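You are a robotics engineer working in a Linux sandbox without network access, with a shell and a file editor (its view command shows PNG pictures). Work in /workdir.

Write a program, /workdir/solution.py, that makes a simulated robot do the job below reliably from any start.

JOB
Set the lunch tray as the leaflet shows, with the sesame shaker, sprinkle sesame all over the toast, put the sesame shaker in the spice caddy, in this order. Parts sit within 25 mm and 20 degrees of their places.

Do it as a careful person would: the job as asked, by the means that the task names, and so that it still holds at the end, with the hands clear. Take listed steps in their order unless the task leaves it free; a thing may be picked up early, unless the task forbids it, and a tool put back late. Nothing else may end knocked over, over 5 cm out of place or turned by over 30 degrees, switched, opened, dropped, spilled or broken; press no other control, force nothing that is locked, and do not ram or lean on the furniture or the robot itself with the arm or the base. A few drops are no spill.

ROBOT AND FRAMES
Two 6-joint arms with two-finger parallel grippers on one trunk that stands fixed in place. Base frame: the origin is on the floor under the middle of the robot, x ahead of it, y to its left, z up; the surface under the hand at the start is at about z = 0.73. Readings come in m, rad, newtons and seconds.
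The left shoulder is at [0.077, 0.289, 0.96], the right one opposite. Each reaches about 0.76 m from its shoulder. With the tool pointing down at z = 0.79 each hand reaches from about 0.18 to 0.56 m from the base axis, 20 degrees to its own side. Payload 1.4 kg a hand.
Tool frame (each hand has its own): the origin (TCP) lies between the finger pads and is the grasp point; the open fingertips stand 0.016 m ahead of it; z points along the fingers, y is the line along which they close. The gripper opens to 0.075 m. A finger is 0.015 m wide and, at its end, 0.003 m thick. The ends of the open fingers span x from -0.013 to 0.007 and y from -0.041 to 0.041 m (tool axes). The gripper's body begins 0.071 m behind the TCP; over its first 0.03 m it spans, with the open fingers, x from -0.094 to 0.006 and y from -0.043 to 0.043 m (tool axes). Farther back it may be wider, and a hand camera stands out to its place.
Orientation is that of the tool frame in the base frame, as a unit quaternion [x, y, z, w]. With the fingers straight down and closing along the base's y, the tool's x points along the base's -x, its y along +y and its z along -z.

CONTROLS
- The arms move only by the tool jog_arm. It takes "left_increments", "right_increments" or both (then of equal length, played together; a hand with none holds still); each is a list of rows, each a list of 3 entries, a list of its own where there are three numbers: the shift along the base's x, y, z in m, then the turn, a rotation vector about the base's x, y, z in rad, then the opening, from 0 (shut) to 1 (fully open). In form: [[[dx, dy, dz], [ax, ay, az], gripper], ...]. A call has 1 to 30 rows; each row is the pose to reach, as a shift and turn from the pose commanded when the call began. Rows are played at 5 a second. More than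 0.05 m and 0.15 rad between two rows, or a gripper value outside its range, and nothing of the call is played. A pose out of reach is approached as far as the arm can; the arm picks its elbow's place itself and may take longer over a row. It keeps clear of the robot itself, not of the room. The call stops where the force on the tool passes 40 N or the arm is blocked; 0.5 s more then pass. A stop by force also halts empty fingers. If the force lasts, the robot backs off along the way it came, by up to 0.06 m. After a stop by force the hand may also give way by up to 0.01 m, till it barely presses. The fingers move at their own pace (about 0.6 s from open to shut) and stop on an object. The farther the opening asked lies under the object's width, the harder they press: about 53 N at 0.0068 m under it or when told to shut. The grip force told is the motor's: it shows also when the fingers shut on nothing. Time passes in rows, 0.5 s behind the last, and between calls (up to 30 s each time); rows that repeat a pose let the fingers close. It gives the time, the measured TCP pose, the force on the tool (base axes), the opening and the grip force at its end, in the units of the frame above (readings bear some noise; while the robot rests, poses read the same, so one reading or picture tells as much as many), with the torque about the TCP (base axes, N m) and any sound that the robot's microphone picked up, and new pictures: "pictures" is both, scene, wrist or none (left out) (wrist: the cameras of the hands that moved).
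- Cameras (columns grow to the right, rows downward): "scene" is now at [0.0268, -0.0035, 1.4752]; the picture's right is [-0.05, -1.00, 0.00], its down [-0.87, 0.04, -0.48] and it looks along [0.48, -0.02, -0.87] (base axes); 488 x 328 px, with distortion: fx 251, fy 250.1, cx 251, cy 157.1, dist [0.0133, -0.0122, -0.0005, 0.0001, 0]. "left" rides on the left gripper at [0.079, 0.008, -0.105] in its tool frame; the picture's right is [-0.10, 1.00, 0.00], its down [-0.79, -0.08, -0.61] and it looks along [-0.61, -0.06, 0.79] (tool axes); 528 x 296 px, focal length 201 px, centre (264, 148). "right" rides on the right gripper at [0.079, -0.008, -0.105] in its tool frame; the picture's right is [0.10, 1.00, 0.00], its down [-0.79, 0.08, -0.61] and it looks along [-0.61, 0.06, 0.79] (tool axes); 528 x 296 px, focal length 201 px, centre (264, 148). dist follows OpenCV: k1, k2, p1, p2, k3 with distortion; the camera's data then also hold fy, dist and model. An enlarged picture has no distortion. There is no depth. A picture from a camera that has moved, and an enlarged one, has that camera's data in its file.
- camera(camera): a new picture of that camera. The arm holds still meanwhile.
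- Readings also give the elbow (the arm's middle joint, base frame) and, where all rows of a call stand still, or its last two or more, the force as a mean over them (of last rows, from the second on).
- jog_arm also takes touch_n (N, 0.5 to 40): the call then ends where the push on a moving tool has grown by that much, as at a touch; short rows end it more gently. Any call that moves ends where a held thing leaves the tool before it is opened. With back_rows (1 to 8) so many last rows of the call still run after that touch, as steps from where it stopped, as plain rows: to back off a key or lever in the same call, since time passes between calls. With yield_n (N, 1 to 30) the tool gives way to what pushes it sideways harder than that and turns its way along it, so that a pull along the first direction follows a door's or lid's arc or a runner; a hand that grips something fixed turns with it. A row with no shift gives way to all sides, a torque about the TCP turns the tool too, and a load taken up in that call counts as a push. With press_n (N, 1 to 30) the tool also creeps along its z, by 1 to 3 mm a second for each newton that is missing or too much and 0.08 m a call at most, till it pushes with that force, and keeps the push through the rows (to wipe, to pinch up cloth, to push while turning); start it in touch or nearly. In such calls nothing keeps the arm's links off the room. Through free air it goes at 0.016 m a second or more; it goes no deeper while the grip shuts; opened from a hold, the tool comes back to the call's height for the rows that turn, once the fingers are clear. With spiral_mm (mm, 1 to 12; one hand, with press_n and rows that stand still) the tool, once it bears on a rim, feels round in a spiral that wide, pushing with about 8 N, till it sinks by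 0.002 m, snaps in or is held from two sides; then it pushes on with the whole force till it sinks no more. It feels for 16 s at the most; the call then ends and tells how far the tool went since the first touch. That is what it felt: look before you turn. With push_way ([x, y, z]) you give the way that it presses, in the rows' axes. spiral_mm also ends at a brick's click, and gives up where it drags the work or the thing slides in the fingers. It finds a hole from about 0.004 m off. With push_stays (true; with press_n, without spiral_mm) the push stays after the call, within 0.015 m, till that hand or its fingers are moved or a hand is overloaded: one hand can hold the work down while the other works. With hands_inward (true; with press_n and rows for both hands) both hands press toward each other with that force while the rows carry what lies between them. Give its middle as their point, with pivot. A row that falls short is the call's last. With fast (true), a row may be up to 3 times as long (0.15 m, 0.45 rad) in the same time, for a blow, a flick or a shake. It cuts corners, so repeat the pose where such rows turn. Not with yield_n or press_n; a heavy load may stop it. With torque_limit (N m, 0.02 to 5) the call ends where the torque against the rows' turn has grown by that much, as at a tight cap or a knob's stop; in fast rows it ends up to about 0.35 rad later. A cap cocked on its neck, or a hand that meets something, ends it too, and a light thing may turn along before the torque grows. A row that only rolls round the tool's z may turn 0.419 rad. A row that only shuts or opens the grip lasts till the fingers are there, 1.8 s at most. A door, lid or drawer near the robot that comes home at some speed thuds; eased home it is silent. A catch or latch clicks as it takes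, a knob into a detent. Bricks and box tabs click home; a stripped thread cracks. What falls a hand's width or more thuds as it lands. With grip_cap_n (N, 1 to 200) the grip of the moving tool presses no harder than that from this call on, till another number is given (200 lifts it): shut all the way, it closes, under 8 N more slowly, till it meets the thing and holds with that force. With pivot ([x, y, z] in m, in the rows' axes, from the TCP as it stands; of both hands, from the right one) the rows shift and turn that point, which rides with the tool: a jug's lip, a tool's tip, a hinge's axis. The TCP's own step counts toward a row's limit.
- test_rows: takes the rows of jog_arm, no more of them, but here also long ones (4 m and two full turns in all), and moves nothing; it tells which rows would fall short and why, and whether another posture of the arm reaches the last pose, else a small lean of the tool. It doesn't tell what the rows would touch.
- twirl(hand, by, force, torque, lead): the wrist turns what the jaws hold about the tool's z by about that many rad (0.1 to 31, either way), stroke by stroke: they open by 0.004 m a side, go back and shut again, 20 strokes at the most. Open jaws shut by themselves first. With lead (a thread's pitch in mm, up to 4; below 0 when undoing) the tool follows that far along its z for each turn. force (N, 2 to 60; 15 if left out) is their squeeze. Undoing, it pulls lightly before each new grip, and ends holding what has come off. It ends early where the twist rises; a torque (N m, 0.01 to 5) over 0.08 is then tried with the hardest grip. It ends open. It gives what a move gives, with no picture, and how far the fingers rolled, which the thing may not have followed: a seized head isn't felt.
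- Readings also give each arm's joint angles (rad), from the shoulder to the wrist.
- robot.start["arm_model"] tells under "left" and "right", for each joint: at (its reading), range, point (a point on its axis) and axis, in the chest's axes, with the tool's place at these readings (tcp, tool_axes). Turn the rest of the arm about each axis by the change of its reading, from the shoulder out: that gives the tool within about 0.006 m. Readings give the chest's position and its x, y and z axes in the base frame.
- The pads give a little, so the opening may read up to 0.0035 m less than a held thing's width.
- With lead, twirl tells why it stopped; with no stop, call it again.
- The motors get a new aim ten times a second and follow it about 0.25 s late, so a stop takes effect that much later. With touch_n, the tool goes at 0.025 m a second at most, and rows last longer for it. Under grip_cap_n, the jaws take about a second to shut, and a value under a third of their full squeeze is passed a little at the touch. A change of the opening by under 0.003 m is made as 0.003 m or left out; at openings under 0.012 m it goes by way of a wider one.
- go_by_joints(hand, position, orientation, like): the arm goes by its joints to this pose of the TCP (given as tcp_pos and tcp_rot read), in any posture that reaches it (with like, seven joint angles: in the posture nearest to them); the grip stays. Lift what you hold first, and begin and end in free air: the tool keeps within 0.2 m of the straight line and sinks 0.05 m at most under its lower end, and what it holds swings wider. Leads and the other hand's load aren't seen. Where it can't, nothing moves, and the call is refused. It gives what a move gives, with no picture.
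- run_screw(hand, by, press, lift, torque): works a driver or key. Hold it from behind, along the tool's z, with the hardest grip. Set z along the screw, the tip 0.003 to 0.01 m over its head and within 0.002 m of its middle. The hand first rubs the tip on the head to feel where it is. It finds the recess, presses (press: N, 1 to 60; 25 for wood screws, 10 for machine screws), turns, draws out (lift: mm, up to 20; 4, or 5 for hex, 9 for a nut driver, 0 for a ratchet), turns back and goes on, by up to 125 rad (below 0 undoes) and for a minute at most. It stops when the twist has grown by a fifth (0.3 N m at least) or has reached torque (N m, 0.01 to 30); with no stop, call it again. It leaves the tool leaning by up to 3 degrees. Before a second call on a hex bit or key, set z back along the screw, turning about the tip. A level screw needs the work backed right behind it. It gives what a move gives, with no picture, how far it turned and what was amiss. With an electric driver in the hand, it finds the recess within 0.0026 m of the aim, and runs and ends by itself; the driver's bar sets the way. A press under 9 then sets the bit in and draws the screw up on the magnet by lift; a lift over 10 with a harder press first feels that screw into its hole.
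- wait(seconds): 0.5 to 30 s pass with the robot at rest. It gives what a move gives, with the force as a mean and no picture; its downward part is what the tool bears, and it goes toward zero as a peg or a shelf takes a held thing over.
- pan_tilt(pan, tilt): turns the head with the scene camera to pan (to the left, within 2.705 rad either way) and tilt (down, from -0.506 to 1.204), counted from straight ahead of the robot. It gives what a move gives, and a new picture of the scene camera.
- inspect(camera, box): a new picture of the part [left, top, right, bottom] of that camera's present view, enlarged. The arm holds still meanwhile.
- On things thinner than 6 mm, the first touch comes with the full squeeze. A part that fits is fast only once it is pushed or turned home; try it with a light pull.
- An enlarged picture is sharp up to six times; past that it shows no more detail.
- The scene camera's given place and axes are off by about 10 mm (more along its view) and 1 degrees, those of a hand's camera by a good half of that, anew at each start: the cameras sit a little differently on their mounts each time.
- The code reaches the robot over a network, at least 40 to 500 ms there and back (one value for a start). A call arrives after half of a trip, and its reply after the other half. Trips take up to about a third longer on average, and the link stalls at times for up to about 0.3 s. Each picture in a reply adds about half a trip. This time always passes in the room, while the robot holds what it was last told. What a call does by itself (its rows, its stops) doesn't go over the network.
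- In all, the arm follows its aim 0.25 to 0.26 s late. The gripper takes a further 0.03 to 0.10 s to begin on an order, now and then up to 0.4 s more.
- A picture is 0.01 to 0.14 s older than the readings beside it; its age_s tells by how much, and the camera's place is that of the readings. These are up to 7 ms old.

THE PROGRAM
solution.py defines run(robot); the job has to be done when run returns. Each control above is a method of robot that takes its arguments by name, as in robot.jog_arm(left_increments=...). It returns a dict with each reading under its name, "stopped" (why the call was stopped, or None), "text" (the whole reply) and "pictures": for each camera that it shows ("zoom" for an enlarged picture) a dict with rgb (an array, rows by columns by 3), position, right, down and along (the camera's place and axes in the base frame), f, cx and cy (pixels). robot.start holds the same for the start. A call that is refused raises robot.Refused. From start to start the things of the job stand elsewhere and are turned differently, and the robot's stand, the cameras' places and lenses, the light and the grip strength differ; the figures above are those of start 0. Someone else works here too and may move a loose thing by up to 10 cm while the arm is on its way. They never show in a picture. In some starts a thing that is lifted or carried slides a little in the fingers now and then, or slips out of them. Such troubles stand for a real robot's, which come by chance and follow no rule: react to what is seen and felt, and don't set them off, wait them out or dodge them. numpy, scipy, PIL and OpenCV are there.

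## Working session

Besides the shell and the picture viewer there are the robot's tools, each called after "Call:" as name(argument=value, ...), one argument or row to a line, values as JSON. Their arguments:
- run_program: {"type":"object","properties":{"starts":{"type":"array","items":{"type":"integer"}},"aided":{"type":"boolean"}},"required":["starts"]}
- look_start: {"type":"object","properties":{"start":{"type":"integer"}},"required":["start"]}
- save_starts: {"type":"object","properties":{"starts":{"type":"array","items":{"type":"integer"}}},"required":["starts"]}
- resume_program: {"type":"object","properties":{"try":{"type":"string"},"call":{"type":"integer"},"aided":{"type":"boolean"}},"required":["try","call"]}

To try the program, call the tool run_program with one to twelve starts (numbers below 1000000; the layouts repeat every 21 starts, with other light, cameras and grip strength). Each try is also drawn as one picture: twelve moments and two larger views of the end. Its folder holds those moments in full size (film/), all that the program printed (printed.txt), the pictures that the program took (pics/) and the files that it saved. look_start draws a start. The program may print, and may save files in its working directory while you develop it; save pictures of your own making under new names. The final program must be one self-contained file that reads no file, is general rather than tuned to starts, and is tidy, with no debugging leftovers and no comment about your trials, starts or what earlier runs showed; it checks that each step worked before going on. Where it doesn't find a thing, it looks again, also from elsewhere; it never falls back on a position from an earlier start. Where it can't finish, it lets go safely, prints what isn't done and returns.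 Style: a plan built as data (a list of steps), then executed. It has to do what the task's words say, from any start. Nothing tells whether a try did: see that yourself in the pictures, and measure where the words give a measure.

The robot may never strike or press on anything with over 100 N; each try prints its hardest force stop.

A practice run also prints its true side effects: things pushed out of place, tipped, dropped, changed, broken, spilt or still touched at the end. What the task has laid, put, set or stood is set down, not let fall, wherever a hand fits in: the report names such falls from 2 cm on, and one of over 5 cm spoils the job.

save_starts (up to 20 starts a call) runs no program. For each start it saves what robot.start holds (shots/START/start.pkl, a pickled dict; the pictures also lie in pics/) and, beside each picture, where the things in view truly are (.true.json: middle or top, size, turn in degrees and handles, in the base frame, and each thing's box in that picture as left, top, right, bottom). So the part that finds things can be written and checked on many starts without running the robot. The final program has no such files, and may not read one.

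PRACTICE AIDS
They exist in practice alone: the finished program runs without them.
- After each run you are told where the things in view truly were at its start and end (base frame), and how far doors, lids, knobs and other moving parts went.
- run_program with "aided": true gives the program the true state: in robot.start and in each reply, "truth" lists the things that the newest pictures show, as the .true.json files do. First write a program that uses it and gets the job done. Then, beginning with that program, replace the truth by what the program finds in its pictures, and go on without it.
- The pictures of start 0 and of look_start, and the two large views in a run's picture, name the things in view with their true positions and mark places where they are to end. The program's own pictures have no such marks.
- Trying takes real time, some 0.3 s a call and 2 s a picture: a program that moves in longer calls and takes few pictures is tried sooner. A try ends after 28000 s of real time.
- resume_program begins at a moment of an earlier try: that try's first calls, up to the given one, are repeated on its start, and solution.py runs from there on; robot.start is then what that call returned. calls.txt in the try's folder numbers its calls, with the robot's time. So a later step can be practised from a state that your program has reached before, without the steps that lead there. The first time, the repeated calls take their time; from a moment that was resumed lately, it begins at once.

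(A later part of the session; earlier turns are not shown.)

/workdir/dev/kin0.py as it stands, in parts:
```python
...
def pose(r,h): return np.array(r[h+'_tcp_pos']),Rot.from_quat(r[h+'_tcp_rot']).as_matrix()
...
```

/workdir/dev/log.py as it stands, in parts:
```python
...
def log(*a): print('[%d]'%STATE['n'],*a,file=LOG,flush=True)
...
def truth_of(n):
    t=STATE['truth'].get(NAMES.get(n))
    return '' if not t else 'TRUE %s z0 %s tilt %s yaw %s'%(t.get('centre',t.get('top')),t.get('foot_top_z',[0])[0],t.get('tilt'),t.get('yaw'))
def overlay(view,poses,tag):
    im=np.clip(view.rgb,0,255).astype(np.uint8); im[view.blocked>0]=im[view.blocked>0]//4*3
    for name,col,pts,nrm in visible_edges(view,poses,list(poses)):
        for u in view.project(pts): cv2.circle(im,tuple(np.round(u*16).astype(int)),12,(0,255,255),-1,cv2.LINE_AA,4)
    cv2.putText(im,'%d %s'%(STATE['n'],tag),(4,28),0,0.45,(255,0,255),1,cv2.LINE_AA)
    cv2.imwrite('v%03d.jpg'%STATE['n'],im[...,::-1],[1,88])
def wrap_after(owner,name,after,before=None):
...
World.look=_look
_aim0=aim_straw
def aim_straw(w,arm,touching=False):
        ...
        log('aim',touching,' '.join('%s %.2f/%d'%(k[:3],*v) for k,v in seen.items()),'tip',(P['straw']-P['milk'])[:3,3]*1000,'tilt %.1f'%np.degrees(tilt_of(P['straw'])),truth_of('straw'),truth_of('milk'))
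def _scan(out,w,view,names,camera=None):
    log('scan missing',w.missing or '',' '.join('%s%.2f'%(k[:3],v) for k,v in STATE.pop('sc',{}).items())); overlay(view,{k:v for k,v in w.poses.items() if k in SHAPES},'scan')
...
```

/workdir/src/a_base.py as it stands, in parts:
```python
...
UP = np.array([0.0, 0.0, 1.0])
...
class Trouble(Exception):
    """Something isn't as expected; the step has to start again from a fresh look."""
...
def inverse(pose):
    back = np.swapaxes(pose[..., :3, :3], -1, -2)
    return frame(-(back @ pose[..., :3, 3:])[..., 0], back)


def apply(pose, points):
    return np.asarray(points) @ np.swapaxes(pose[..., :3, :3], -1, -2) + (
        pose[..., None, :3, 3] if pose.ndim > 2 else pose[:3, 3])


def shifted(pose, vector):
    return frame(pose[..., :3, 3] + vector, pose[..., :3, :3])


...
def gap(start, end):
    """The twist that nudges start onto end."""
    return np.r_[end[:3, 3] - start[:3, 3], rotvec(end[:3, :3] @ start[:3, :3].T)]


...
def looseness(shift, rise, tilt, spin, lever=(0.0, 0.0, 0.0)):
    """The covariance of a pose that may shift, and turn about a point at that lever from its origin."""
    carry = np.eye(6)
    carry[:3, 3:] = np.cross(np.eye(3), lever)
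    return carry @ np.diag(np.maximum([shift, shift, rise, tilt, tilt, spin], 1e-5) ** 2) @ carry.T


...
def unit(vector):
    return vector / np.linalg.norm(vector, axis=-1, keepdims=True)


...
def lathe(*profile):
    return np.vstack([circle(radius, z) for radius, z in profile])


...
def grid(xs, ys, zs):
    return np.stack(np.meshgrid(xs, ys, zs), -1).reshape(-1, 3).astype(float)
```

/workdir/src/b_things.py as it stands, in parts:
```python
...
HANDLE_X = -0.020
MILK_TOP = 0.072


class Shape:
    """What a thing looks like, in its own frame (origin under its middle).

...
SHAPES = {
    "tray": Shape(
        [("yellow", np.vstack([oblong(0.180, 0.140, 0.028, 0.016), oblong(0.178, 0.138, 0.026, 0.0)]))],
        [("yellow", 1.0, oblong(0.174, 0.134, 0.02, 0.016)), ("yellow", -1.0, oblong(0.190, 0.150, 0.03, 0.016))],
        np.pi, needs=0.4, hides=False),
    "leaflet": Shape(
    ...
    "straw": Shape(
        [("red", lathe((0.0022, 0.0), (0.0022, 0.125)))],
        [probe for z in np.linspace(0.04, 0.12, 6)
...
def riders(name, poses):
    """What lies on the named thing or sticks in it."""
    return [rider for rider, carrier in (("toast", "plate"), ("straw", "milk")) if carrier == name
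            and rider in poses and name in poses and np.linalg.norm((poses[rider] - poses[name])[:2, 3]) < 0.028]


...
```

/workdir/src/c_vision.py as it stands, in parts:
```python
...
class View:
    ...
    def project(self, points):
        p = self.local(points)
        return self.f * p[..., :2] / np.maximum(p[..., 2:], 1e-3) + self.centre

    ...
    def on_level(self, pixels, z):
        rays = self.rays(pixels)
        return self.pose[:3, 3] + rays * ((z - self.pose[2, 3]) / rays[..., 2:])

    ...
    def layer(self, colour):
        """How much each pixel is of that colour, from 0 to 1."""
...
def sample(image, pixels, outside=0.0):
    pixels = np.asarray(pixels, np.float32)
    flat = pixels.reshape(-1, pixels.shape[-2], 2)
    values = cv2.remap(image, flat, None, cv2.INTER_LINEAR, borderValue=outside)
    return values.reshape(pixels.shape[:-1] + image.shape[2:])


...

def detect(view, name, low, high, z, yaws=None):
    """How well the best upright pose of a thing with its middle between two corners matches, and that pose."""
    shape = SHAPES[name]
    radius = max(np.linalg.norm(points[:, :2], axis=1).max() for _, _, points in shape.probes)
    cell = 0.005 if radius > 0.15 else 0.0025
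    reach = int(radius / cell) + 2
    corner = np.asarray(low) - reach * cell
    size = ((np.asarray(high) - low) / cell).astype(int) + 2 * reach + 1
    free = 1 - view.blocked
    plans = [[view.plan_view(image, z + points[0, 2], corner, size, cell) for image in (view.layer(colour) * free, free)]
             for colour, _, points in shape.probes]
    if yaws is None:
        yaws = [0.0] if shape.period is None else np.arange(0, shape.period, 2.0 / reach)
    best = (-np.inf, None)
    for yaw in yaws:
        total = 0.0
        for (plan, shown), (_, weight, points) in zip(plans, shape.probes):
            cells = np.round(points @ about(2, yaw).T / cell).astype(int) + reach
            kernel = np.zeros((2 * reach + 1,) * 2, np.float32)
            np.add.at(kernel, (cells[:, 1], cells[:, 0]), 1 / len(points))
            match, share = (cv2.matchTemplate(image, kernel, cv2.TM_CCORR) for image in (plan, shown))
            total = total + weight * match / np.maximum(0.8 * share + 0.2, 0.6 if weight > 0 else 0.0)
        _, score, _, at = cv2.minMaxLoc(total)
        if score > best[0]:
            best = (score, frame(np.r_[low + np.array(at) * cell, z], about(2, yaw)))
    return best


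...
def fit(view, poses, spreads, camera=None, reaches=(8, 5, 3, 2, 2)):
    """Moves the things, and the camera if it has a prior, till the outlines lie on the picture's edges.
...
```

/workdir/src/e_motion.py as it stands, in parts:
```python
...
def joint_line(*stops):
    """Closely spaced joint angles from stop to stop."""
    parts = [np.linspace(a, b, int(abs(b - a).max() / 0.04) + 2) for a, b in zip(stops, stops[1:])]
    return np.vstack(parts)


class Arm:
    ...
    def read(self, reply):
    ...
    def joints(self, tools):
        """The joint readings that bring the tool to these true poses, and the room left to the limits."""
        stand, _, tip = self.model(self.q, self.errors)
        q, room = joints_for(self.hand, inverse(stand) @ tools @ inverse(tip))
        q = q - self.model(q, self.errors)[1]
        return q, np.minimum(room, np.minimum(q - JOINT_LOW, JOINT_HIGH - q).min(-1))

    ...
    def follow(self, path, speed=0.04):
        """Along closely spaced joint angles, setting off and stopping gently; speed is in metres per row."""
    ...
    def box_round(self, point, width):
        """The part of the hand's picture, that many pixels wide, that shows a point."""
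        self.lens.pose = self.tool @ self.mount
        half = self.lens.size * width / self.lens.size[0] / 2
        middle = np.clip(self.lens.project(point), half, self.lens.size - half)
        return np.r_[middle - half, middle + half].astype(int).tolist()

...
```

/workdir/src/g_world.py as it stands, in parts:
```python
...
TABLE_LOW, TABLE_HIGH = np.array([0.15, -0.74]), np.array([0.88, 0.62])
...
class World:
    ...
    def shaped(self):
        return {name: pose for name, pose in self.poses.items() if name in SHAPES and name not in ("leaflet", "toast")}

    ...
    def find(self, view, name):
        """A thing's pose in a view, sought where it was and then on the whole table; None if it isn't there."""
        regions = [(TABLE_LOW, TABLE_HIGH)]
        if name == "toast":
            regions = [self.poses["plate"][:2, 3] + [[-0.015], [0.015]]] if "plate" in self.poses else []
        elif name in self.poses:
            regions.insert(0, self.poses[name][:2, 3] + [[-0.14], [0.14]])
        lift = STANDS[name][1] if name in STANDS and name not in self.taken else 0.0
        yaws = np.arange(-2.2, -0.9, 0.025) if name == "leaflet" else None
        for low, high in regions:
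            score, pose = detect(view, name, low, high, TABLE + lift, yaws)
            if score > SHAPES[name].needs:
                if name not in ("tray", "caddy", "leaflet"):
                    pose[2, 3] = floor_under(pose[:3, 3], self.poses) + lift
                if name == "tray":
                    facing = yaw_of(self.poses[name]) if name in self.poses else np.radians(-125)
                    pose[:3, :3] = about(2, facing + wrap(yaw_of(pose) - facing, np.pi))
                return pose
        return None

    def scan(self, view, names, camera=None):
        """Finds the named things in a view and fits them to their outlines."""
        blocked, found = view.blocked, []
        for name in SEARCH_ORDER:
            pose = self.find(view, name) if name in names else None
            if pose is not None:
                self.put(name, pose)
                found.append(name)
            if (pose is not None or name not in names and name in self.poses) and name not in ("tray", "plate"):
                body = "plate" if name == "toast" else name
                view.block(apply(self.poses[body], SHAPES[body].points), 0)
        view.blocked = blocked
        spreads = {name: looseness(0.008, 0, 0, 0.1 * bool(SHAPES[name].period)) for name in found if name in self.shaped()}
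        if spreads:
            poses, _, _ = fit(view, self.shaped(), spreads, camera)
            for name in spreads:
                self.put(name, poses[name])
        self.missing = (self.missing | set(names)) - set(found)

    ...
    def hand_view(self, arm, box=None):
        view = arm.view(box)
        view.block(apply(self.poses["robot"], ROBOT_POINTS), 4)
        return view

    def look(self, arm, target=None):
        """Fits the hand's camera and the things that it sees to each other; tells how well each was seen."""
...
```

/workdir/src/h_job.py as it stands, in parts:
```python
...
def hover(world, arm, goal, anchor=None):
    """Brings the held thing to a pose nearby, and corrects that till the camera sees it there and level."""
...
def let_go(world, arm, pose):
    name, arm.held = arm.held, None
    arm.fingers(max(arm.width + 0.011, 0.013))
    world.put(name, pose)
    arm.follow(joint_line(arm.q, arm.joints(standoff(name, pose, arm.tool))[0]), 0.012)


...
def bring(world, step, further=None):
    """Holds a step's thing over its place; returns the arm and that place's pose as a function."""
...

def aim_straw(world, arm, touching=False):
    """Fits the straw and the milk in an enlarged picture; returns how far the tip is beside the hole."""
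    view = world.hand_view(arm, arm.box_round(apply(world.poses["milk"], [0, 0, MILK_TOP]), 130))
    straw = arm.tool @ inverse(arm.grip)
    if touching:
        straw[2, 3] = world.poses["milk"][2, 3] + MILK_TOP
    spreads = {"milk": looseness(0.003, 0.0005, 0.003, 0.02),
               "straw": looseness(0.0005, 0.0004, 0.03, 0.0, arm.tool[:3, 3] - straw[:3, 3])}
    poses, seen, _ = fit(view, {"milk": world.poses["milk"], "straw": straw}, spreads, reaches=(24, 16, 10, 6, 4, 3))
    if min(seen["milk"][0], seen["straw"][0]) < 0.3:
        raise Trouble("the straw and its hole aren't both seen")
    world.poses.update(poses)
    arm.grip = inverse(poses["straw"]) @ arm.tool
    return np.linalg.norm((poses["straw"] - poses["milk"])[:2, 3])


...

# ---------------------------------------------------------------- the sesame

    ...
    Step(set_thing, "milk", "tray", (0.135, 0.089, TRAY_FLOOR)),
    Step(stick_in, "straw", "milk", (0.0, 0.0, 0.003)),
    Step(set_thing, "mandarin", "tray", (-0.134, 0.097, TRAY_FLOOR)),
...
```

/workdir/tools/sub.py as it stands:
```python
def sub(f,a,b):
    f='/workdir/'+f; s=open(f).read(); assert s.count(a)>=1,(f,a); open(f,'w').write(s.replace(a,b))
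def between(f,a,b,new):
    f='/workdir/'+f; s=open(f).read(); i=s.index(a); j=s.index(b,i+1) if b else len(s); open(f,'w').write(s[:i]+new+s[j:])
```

```bash
cd /workdir
cat > /tmp/e4.py <<'E'
exec(open('/workdir/tools/sub.py').read())
between('src/h_job.py','def aim_straw','# ---------------------------------------------------------------- the sesame','''def straw_end(world, arm):
    """Where an enlarged picture shows the straw to end on the milk's top, from the hole: toward the camera, across.

    Also returns those two directions, and the line of sight scaled to sink by 1.
    """
    view = world.hand_view(arm, arm.box_round(apply(world.poses["milk"], [0, 0, MILK_TOP]), 130))
    spreads = {"milk": looseness(0.003, 0.001, 0.003, 0.02)}
    poses, seen, _ = fit(view, {"milk": world.poses["milk"]}, spreads, reaches=(24, 16, 10, 6, 4, 3))
    hole = apply(poses["milk"], [0, 0, MILK_TOP])
    sight = hole - view.pose[:3, 3]
    toward = unit(-sight * [1, 1, 0])
    axes = np.array([toward, np.cross(UP, toward)])
    red = cv2.morphologyEx(np.uint8(view.layer("red") > 0.4), cv2.MORPH_OPEN, np.ones((5, 5)))
    points = (view.on_level(np.argwhere(red)[:, ::-1], hole[2]) - hole) @ axes.T
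    points = points[np.linalg.norm(points, axis=1) < 0.025]
    if seen["milk"][0] < 0.3 or not len(points):
        raise Trouble("the straw and its hole aren't both seen")
    world.poses["milk"] = poses["milk"]
    farthest = points[:, 0].max()
    return np.array([farthest, points[points[:, 0] > farthest - 0.004, 1].mean()]), axes, sight / -sight[2]


def in_hole(world, arm):
    """Whether the straw is seen to be cut off by the hole's near edge."""
    toward, across = straw_end(world, arm)[0]
    return HOLE_RADIUS - 0.0016 < toward < HOLE_RADIUS + 0.0008 and abs(across) < 0.0019


def enter_hole(world, arm, goal):
    """Lines the straw's tip up with the hole and goes gently along the line of sight; tells whether it went in."""
    def lower(shift, height):
        tool = shifted(goal() @ arm.grip, (MILK_TOP - SEAT + height) * UP)
        tool[:2, 3] = (arm.tool[:3, 3] + shift + apply(inverse(arm.grip), [0, 0, 0]) @ (arm.tool - tool)[:3, :3].T)[:2]
        arm.follow(joint_line(arm.q, arm.joints(tool)[0]), 0.003)
        return np.linalg.norm(gap(arm.tool, tool)[:3])

    shift = np.zeros(3)
    for _ in range(8):
        end, axes, sight = straw_end(world, arm)
        height = (arm.tool @ inverse(arm.grip))[2, 3] - goal()[2, 3] + SEAT - MILK_TOP
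        shift = ([STRAW_RADIUS, 0] - end) @ axes
        if np.linalg.norm(shift) < 0.0013 and height < 0.007:
            lower(shift + sight * (height + 0.001), -0.005)
            if not in_hole(world, arm):
                return False
            return lower(np.zeros(3), -0.017) < 0.006 and in_hole(world, arm)
        lower(shift + sight * (height - 0.0045), 0.0045)
    return False


def stick_in(world, step):
    """Tries the straw in the hole till it is seen to be in, then slides it to the bottom."""
    arm, goal = bring(world, step, sight_cost)
    world.look(arm, step.anchor)
    for _ in range(8):
        hover(world, arm, lambda: shifted(goal(), (MILK_TOP - SEAT + 0.012) * UP), step.anchor)
        if enter_hole(world, arm, goal):
            arm.follow(joint_line(arm.q, arm.joints(shifted(goal(), 0.002 * UP) @ arm.grip)[0]), 0.006)
            return let_go(world, arm, goal())
        arm.follow(joint_line(arm.q, arm.joints(shifted(arm.tool, 0.03 * UP))[0]), 0.006)
    raise Trouble("the straw doesn't find the hole")


''')
sub('src/h_job.py','''    shift = np.zeros(3)
    for _ in range(8):''','''    for _ in range(8):''')
sub('src/h_job.py','"milk", (0.0, 0.0, 0.003))','"milk", (0.0, 0.0, SEAT))')
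sub('src/b_things.py','MILK_TOP = 0.072\n','MILK_TOP = 0.072\nHOLE_RADIUS = 0.00375\nSTRAW_RADIUS = 0.0022\nSEAT = 0.003\n')
sub('src/b_things.py','lathe((0.0022, 0.0), (0.0022, 0.125))','lathe((STRAW_RADIUS, 0.0), (STRAW_RADIUS, 0.125))')
g='src/g_world.py'
sub(g,'''        regions = [(TABLE_LOW, TABLE_HIGH)]
''','''        if name == "straw" and "straw" in self.taken and "milk" in self.poses and sticks_out(view, self.poses["milk"]):
            return shifted(self.poses["milk"], SEAT * UP)
        regions = [(TABLE_LOW, TABLE_HIGH)]
''')
sub(g,'''for name in found if name in self.shaped()}''','''for name in found if name in self.shaped()}''')
sub(g,'''        return {name: pose for name, pose in self.poses.items() if name in SHAPES and name not in ("leaflet", "toast")}''','''        """The things whose outlines can be fitted."""
        unfit = ("leaflet", "toast", *riders("milk", self.poses)) if "straw" not in [arm.held for arm in self.arms] else (
            "leaflet", "toast")
        return {name: pose for name, pose in self.poses.items() if name in SHAPES and name not in unfit}''')
sub('src/c_vision.py','''def detect(view''','''def sticks_out(view, milk):
    """Whether a straw is seen to stand in the milk's hole."""
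    leans = np.linspace(-0.2, 0.2, 17)
    ways = grid(leans, leans, [1.0])[:, None] * np.linspace(0.008, 0.045, 12)[:, None]
    return sample(view.layer("red"), view.project(apply(milk, ways + MILK_TOP * UP))).mean(1).max() > 0.55


def detect(view''')
between('dev/log.py','_aim0=aim_straw','def _scan','''def _se(out,w,arm):
    overlay(STATE['view'],{'milk':w.poses['milk']},'end %s'%(out[0]*1000)); st=arm.tool@inverse(arm.grip)
    log('end',out[0]*1000,'model tip',(st-w.poses['milk'])[:3,3]*1000,'F',STATE[arm.hand],truth_of('straw'))
wrap_after(G,'straw_end',_se)
wrap_after(G,'enter_hole',lambda out,*a: log('ENTER',out))
wrap_after(G,'sticks_out',lambda out,*a: log('sticks_out',out))
''')
E
python3 /tmp/e4.py; tools/build.sh dev/log.py
```

```text
1709 solution.py
```

Call:
run_program(
  starts=[0,1],
  aided=true,
)

```text
start 0: the program ran to its end; ended at 392 s after 208 calls; force stops 0; side effects: ln straw broken; picture: runs/019_start0/film.png
truly, at the start (base frame, m): lunch tray middle [0.417, -0.001, 0.738], turned -80.0 degrees; toast plate middle [0.366, 0.338, 0.74], turned -78.0 degrees; goulash bowl middle [0.3, -0.295, 0.758], turned -89.0 degrees; sprout salad dish middle [0.428, -0.292, 0.747], turned -99.0 degrees; small milk pack middle [0.253, -0.449, 0.766], turned -90.0 degrees; mandarin middle [0.439, -0.428, 0.75], turned 102.0 degrees; grape jelly cup middle [0.451, -0.569, 0.747], turned -43.0 degrees; school spoon middle [0.532, -0.384, 0.746], turned -102.0 degrees; drinking straw middle [0.583, -0.26, 0.797], turned -108.0 degrees; sesame shaker middle [0.607, 0.265, 0.773], turned 20.0 degrees; honey toast middle [0.367, 0.338, 0.743]; caddy top [0.589, 0.389, 0.735], turned -86.0 degrees; spoon rest middle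 [0.533, -0.377, 0.736], turned -102.0 degrees
truly, at the end (base frame, m): lunch tray middle [0.417, -0.001, 0.738], turned -80.0 degrees; toast plate middle [0.374, 0.06, 0.744], turned -57.0 degrees; goulash bowl middle [0.41, -0.11, 0.762], turned -99.0 degrees; sprout salad dish middle [0.499, -0.011, 0.751], turned -110.0 degrees; small milk pack middle [0.528, -0.113, 0.77], turned -79.0 degrees; mandarin middle [0.439, -0.428, 0.75], turned 102.0 degrees; grape jelly cup middle [0.451, -0.569, 0.747], turned -43.0 degrees; school spoon middle [0.532, -0.384, 0.746], turned -102.0 degrees; sesame shaker middle [0.607, 0.265, 0.773], turned 20.0 degrees; honey toast middle [0.372, 0.058, 0.747]; caddy top [0.589, 0.389, 0.735], turned -86.0 degrees
straw: the fingers didn't close on the straw
straw: the straw isn't found
straw: the straw isn't found
straw: the straw isn't found
straw: the straw isn't found
Not done: stick_in straw, milk
Not done: set_thing mandarin, tray
Not done: set_thing jelly, tray
Not done: set_thing spoon, tray
Not done: sprinkle shaker, toast
Not done: set_thing shaker, caddy

start 1: the program ran to its end; ended at 423 s after 242 calls; force stops 0; side effects: ln straw broken; picture: runs/019_start1/film.png
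truly, at the start (base frame, m): lunch tray middle [0.356, 0.016, 0.738], turned 91.0 degrees; toast plate middle [0.295, 0.332, 0.74], turned -84.0 degrees; goulash bowl middle [0.277, -0.272, 0.758], turned 10.0 degrees; sprout salad dish middle [0.424, -0.232, 0.747], turned -94.0 degrees; small milk pack middle [0.283, -0.538, 0.766], turned -42.0 degrees; mandarin middle [0.266, -0.457, 0.75], turned 178.0 degrees; grape jelly cup middle [0.625, -0.389, 0.747], turned 27.0 degrees; school spoon middle [0.463, -0.371, 0.746], turned -95.0 degrees; drinking straw middle [0.603, -0.226, 0.797], turned -68.0 degrees; sesame shaker middle [0.517, 0.245, 0.773], turned -145.0 degrees; honey toast middle [0.296, 0.332, 0.743]; caddy top [0.478, 0.384, 0.735], turned -67.0 degrees; spice caddy middle [0.478, 0.384, 0.741], turned -67.0 degrees; spoon rest middle [0.463, -0.364, 0.736], turned -95.0 degrees; school lunch leaflet middle [0.71, 0.065, 0.863], turned -81.0 degrees; straw holder middle [0.603, -0.226, 0.747], turned -68.0 degrees
truly, at the end (base frame, m): lunch tray middle [0.356, 0.016, 0.738], turned 91.0 degrees; toast plate middle [0.324, 0.086, 0.744], turned -93.0 degrees; goulash bowl middle [0.333, -0.09, 0.762], turned 8.0 degrees; sprout salad dish middle [0.439, -0.005, 0.751], turned -96.0 degrees; small milk pack middle [0.447, -0.116, 0.77], turned 0.0 degrees; mandarin middle [0.266, -0.457, 0.75], turned 178.0 degrees; grape jelly cup middle [0.625, -0.389, 0.747], turned 27.0 degrees; school spoon middle [0.463, -0.371, 0.746], turned -95.0 degrees; drinking straw middle [0.604, -0.236, 0.797], turned -84.0 degrees; sesame shaker middle [0.517, 0.245, 0.773], turned -145.0 degrees; honey toast middle [0.325, 0.085, 0.747]; caddy top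 [0.478, 0.384, 0.735], turned -67.0 degrees
straw: the fingers didn't close on the straw
straw: the straw isn't where it was
straw: the straw isn't where it was
straw: the fingers didn't close on the straw
straw: the straw isn't where it was
Not done: stick_in straw, milk
Not done: set_thing mandarin, tray
Not done: set_thing jelly, tray
Not done: set_thing spoon, tray
Not done: sprinkle shaker, toast
Not done: set_thing shaker, caddy
```

```bash
cd /workdir; ls; ls runs | tail -5; wc -l src/*.py dev/*.py
```

```text
__pycache__
dev
pics
runs
shots
solution.py
src
src_v1
start0
tools
016_start1
017_start1
018_start1
019_start0
019_start1
  130 src/a_base.py
  165 src/b_things.py
  264 src/c_vision.py
   89 src/d_arm.py
  148 src/e_motion.py
  310 src/f_plan.py
  192 src/g_world.py
  309 src/h_job.py
   39 dev/fric.py
   47 dev/kin0.py
  102 dev/log.py
   15 dev/t_fine.py
   10 dev/t_move.py
   36 dev/t_pour.py
   26 dev/t_straw.py
 1882 total
```

```bash
cd /workdir; grep -n "TAKE straw" -A25 runs/019_start0/log.txt | cut -c1-220 | head -60; echo ------; grep -n "TAKE straw" -A12 runs/019_start1/log.txt | cut -c1-220 | head -50
```

```text
62:[168] TAKE straw right tilt 24 at [ -2.5   0.7 111.2] cpu 14
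63-[170] look r straw d [ 0  0  0  2 -2 -1] str 0.76/34 | straw pos [ 550.6 -267.3  735. ] tilt 0.0 TRUE [0.583, -0.26, 0.797] z0 0.735 tilt 0 yaw -108.0
64-[172] look r straw d [0 0 0 1 0 0] str 0.68/38 | straw pos [ 549.1 -268.6  735. ] tilt 0.0 TRUE [0.583, -0.26, 0.797] z0 0.735 tilt 0 yaw -108.0
65-[175]   fingers 0.000 width 0.0016 grip 31.6 F [ 1.5 -0.4  2.1]
66-[176]   MOVED drinking straw [ 583. -261.  798.] -> [ 584. -256.  797.] tilt 4 yaw -110.0 -110.0
67-[176]   fingers 0.026 width 0.0257 grip 0.1 F [0.8 0.3 0.3]
68-[176] TROUBLE the fingers didn't close on the straw
69-[184] scan missing {'straw'} tra0.80 lea1.00 pla0.97 toa0.81 bow0.75 mil0.81 jel0.88 man0.90 sal0.95 spo1.00 str0.32 cad0.89 sha0.60
70-[184] TROUBLE the straw isn't found
71-[190] scan missing {'straw'} tra0.80 lea1.00 pla0.97 toa0.81 bow0.75 mil0.81 jel0.88 man0.90 sal0.95 spo1.00 str0.30 cad0.87 sha0.60
72-[190] TROUBLE the straw isn't found
73-[196] scan missing {'straw'} tra0.80 lea1.00 pla0.97 toa0.81 bow0.75 mil0.81 jel0.88 man0.90 sal0.95 spo1.00 str0.31 cad0.88 sha0.60
74-[196] TROUBLE the straw isn't found
75-[202] scan missing {'straw'} tra0.80 lea0.99 pla0.97 toa0.81 bow0.75 mil0.81 jel0.88 man0.90 sal0.95 spo1.00 str0.31 cad0.89 sha0.60
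76-[202] TROUBLE the straw isn't found
77-[208] scan missing {'straw'} tra0.81 lea1.00 pla0.97 toa0.80 bow0.76 mil0.81 jel0.88 man0.89 sal0.95 spo1.00 str0.30 cad0.88 sha0.61
78-[208] END cpu 20
79-[208] FINAL pla[ 4 -1] bow[ 0 -1] sal[-1 -3] mil[-5  1] man[ 558 -149] jel[ 627 -164] spo[311 154]
------
61:[171] TAKE straw right tilt 34 at [ -2.7  -1.5 110.8] cpu 14
62-[174] look r straw d [ 0  1  1  4 -2 -1] tra 1.00/14 str 0.91/32 cad 0.00/7 sha 1.00/6 | straw pos [ 613.  -239.2  735. ] tilt 0.0 TRUE [0.603, -0.226, 0.797] z0 0.735 tilt 0 yaw -68.0
63-[176] look r straw d [0 0 0 1 0 1] tra 1.00/15 str 0.97/34 cad 0.00/6 sha 1.00/4 | straw pos [ 612.4 -239.8  735. ] tilt 0.0 TRUE [0.603, -0.226, 0.797] z0 0.735 tilt 0 yaw -68.0
64-[180]   fingers 0.000 width 0.0015 grip 17.6 F [-2.4 -0.4  1.5]
65-[181]   MOVED drinking straw [ 603. -225.  798.] -> [ 606. -230.  797.] tilt 6 yaw -72.0 -72.0
66-[181]   fingers 0.026 width 0.0256 grip 0.1 F [-1.3  0.6 -0.1]
67-[181] TROUBLE the fingers didn't close on the straw
68-[189] scan missing  tra0.77 lea1.00 pla0.93 toa0.77 bow0.78 mil0.85 jel0.83 man0.94 sal0.97 spo1.00 str0.52 cad0.87 sha0.60
69:[189] TAKE straw right tilt 34 at [ -3.1   0.  110.8] cpu 16
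70-[192] TROUBLE the straw isn't where it was
71-[192] look r straw d [0 0 0 0 0 0] jel 1.00/7 str 0.29/34 | straw pos [ 632.6 -254.4  735. ] tilt 0.0 TRUE [0.603, -0.231, 0.797] z0 0.735 tilt 6 yaw -72.0
72-[200] scan missing  tra0.76 lea1.00 pla0.93 toa0.77 bow0.78 mil0.85 jel0.84 man0.94 sal0.97 spo1.00 str0.51 cad0.88 sha0.58
73:[200] TAKE straw right tilt 34 at [ -3.1   0.  110.8] cpu 18
74-[203] TROUBLE the straw isn't where it was
75-[203] look r straw d [0 0 0 0 0 0] jel 1.00/5 str 0.00/33 | straw pos [ 635.4 -256.   735. ] tilt 0.0 TRUE [0.603, -0.231, 0.797] z0 0.735 tilt 6 yaw -72.0
76-[211] scan missing  tra0.77 lea1.00 pla0.93 toa0.77 bow0.78 mil0.85 jel0.83 man0.95 sal0.97 spo1.00 str0.50 cad0.87 sha0.58
77:[211] TAKE straw right tilt 34 at [ -3.   -0.8 110.8] cpu 19
78-[214] look r straw d [ 0 -1  0 -3 -2  0] str 0.38/34 | straw pos [ 628.3 -252.6  735. ] tilt 0.0 TRUE [0.603, -0.231, 0.797] z0 0.735 tilt 6 yaw -72.0
79-[216] look r straw d [ 0 -1  0 -2 -1  0] str 0.36/36 | straw pos [ 628.3 -252.6  735. ] tilt 0.0 TRUE [0.603, -0.231, 0.797] z0 0.735 tilt 6 yaw -72.0
80-[220]   MOVED drinking straw [ 603. -231.  797.] -> [ 604. -239.  799.] tilt 2 yaw -72.0 -84.0
81-[220]   MOVED straw holder [ 603. -226.  747.] -> [ 607. -240.  747.] tilt 0 yaw -68.0 -67.0
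82-[220]   fingers 0.000 width 0.0000 grip 45.5 F [-5.4 -0.9  0.2]
83-[221]   fingers 0.026 width 0.0260 grip 0.0 F [-4.5 -0.4 -0.3]
84-[221] TROUBLE the fingers didn't close on the straw
85-[229] scan missing  tra0.77 lea1.00 pla0.93 toa0.77 bow0.78 mil0.85 jel0.83 man0.95 sal0.97 spo1.00 str0.66 cad0.87 sha0.57
86:[229] TAKE straw right tilt 34 at [ -2.7  -1.5 110.8] cpu 21
87-[232] look r straw d [0 1 0 3 0 1] tra 1.00/16 str 0.33/33 cad 0.00/5 sha 1.00/4 | straw pos [ 615.9 -249.7  735. ] tilt 0.0 TRUE [0.604, -0.236, 0.797] z0 0.735 tilt 5 yaw -84.0
88-[234] TROUBLE the straw isn't where it was
89-[234] look r straw d [0 0 0 0 0 0] tra 1.00/16 str 0.26/38 cad 0.00/6 sha 0.75/4 | straw pos [ 615.9 -249.7  735. ] tilt 0.0 TRUE [0.604, -0.236, 0.797] z0 0.735 tilt 5 yaw -84.0
90-[242] scan missing  tra0.77 lea1.00 pla0.93 toa0.77 bow0.78 mil0.86 jel0.83 man0.94 sal0.97 spo1.00 str0.68 cad0.87 sha0.59
91-[242] END cpu 23
92-[242] FINAL pla[1 0] bow[0 0] sal[-3  1] mil[-1  0] man[ 605 -195] jel[472 163] spo[303 207]
```

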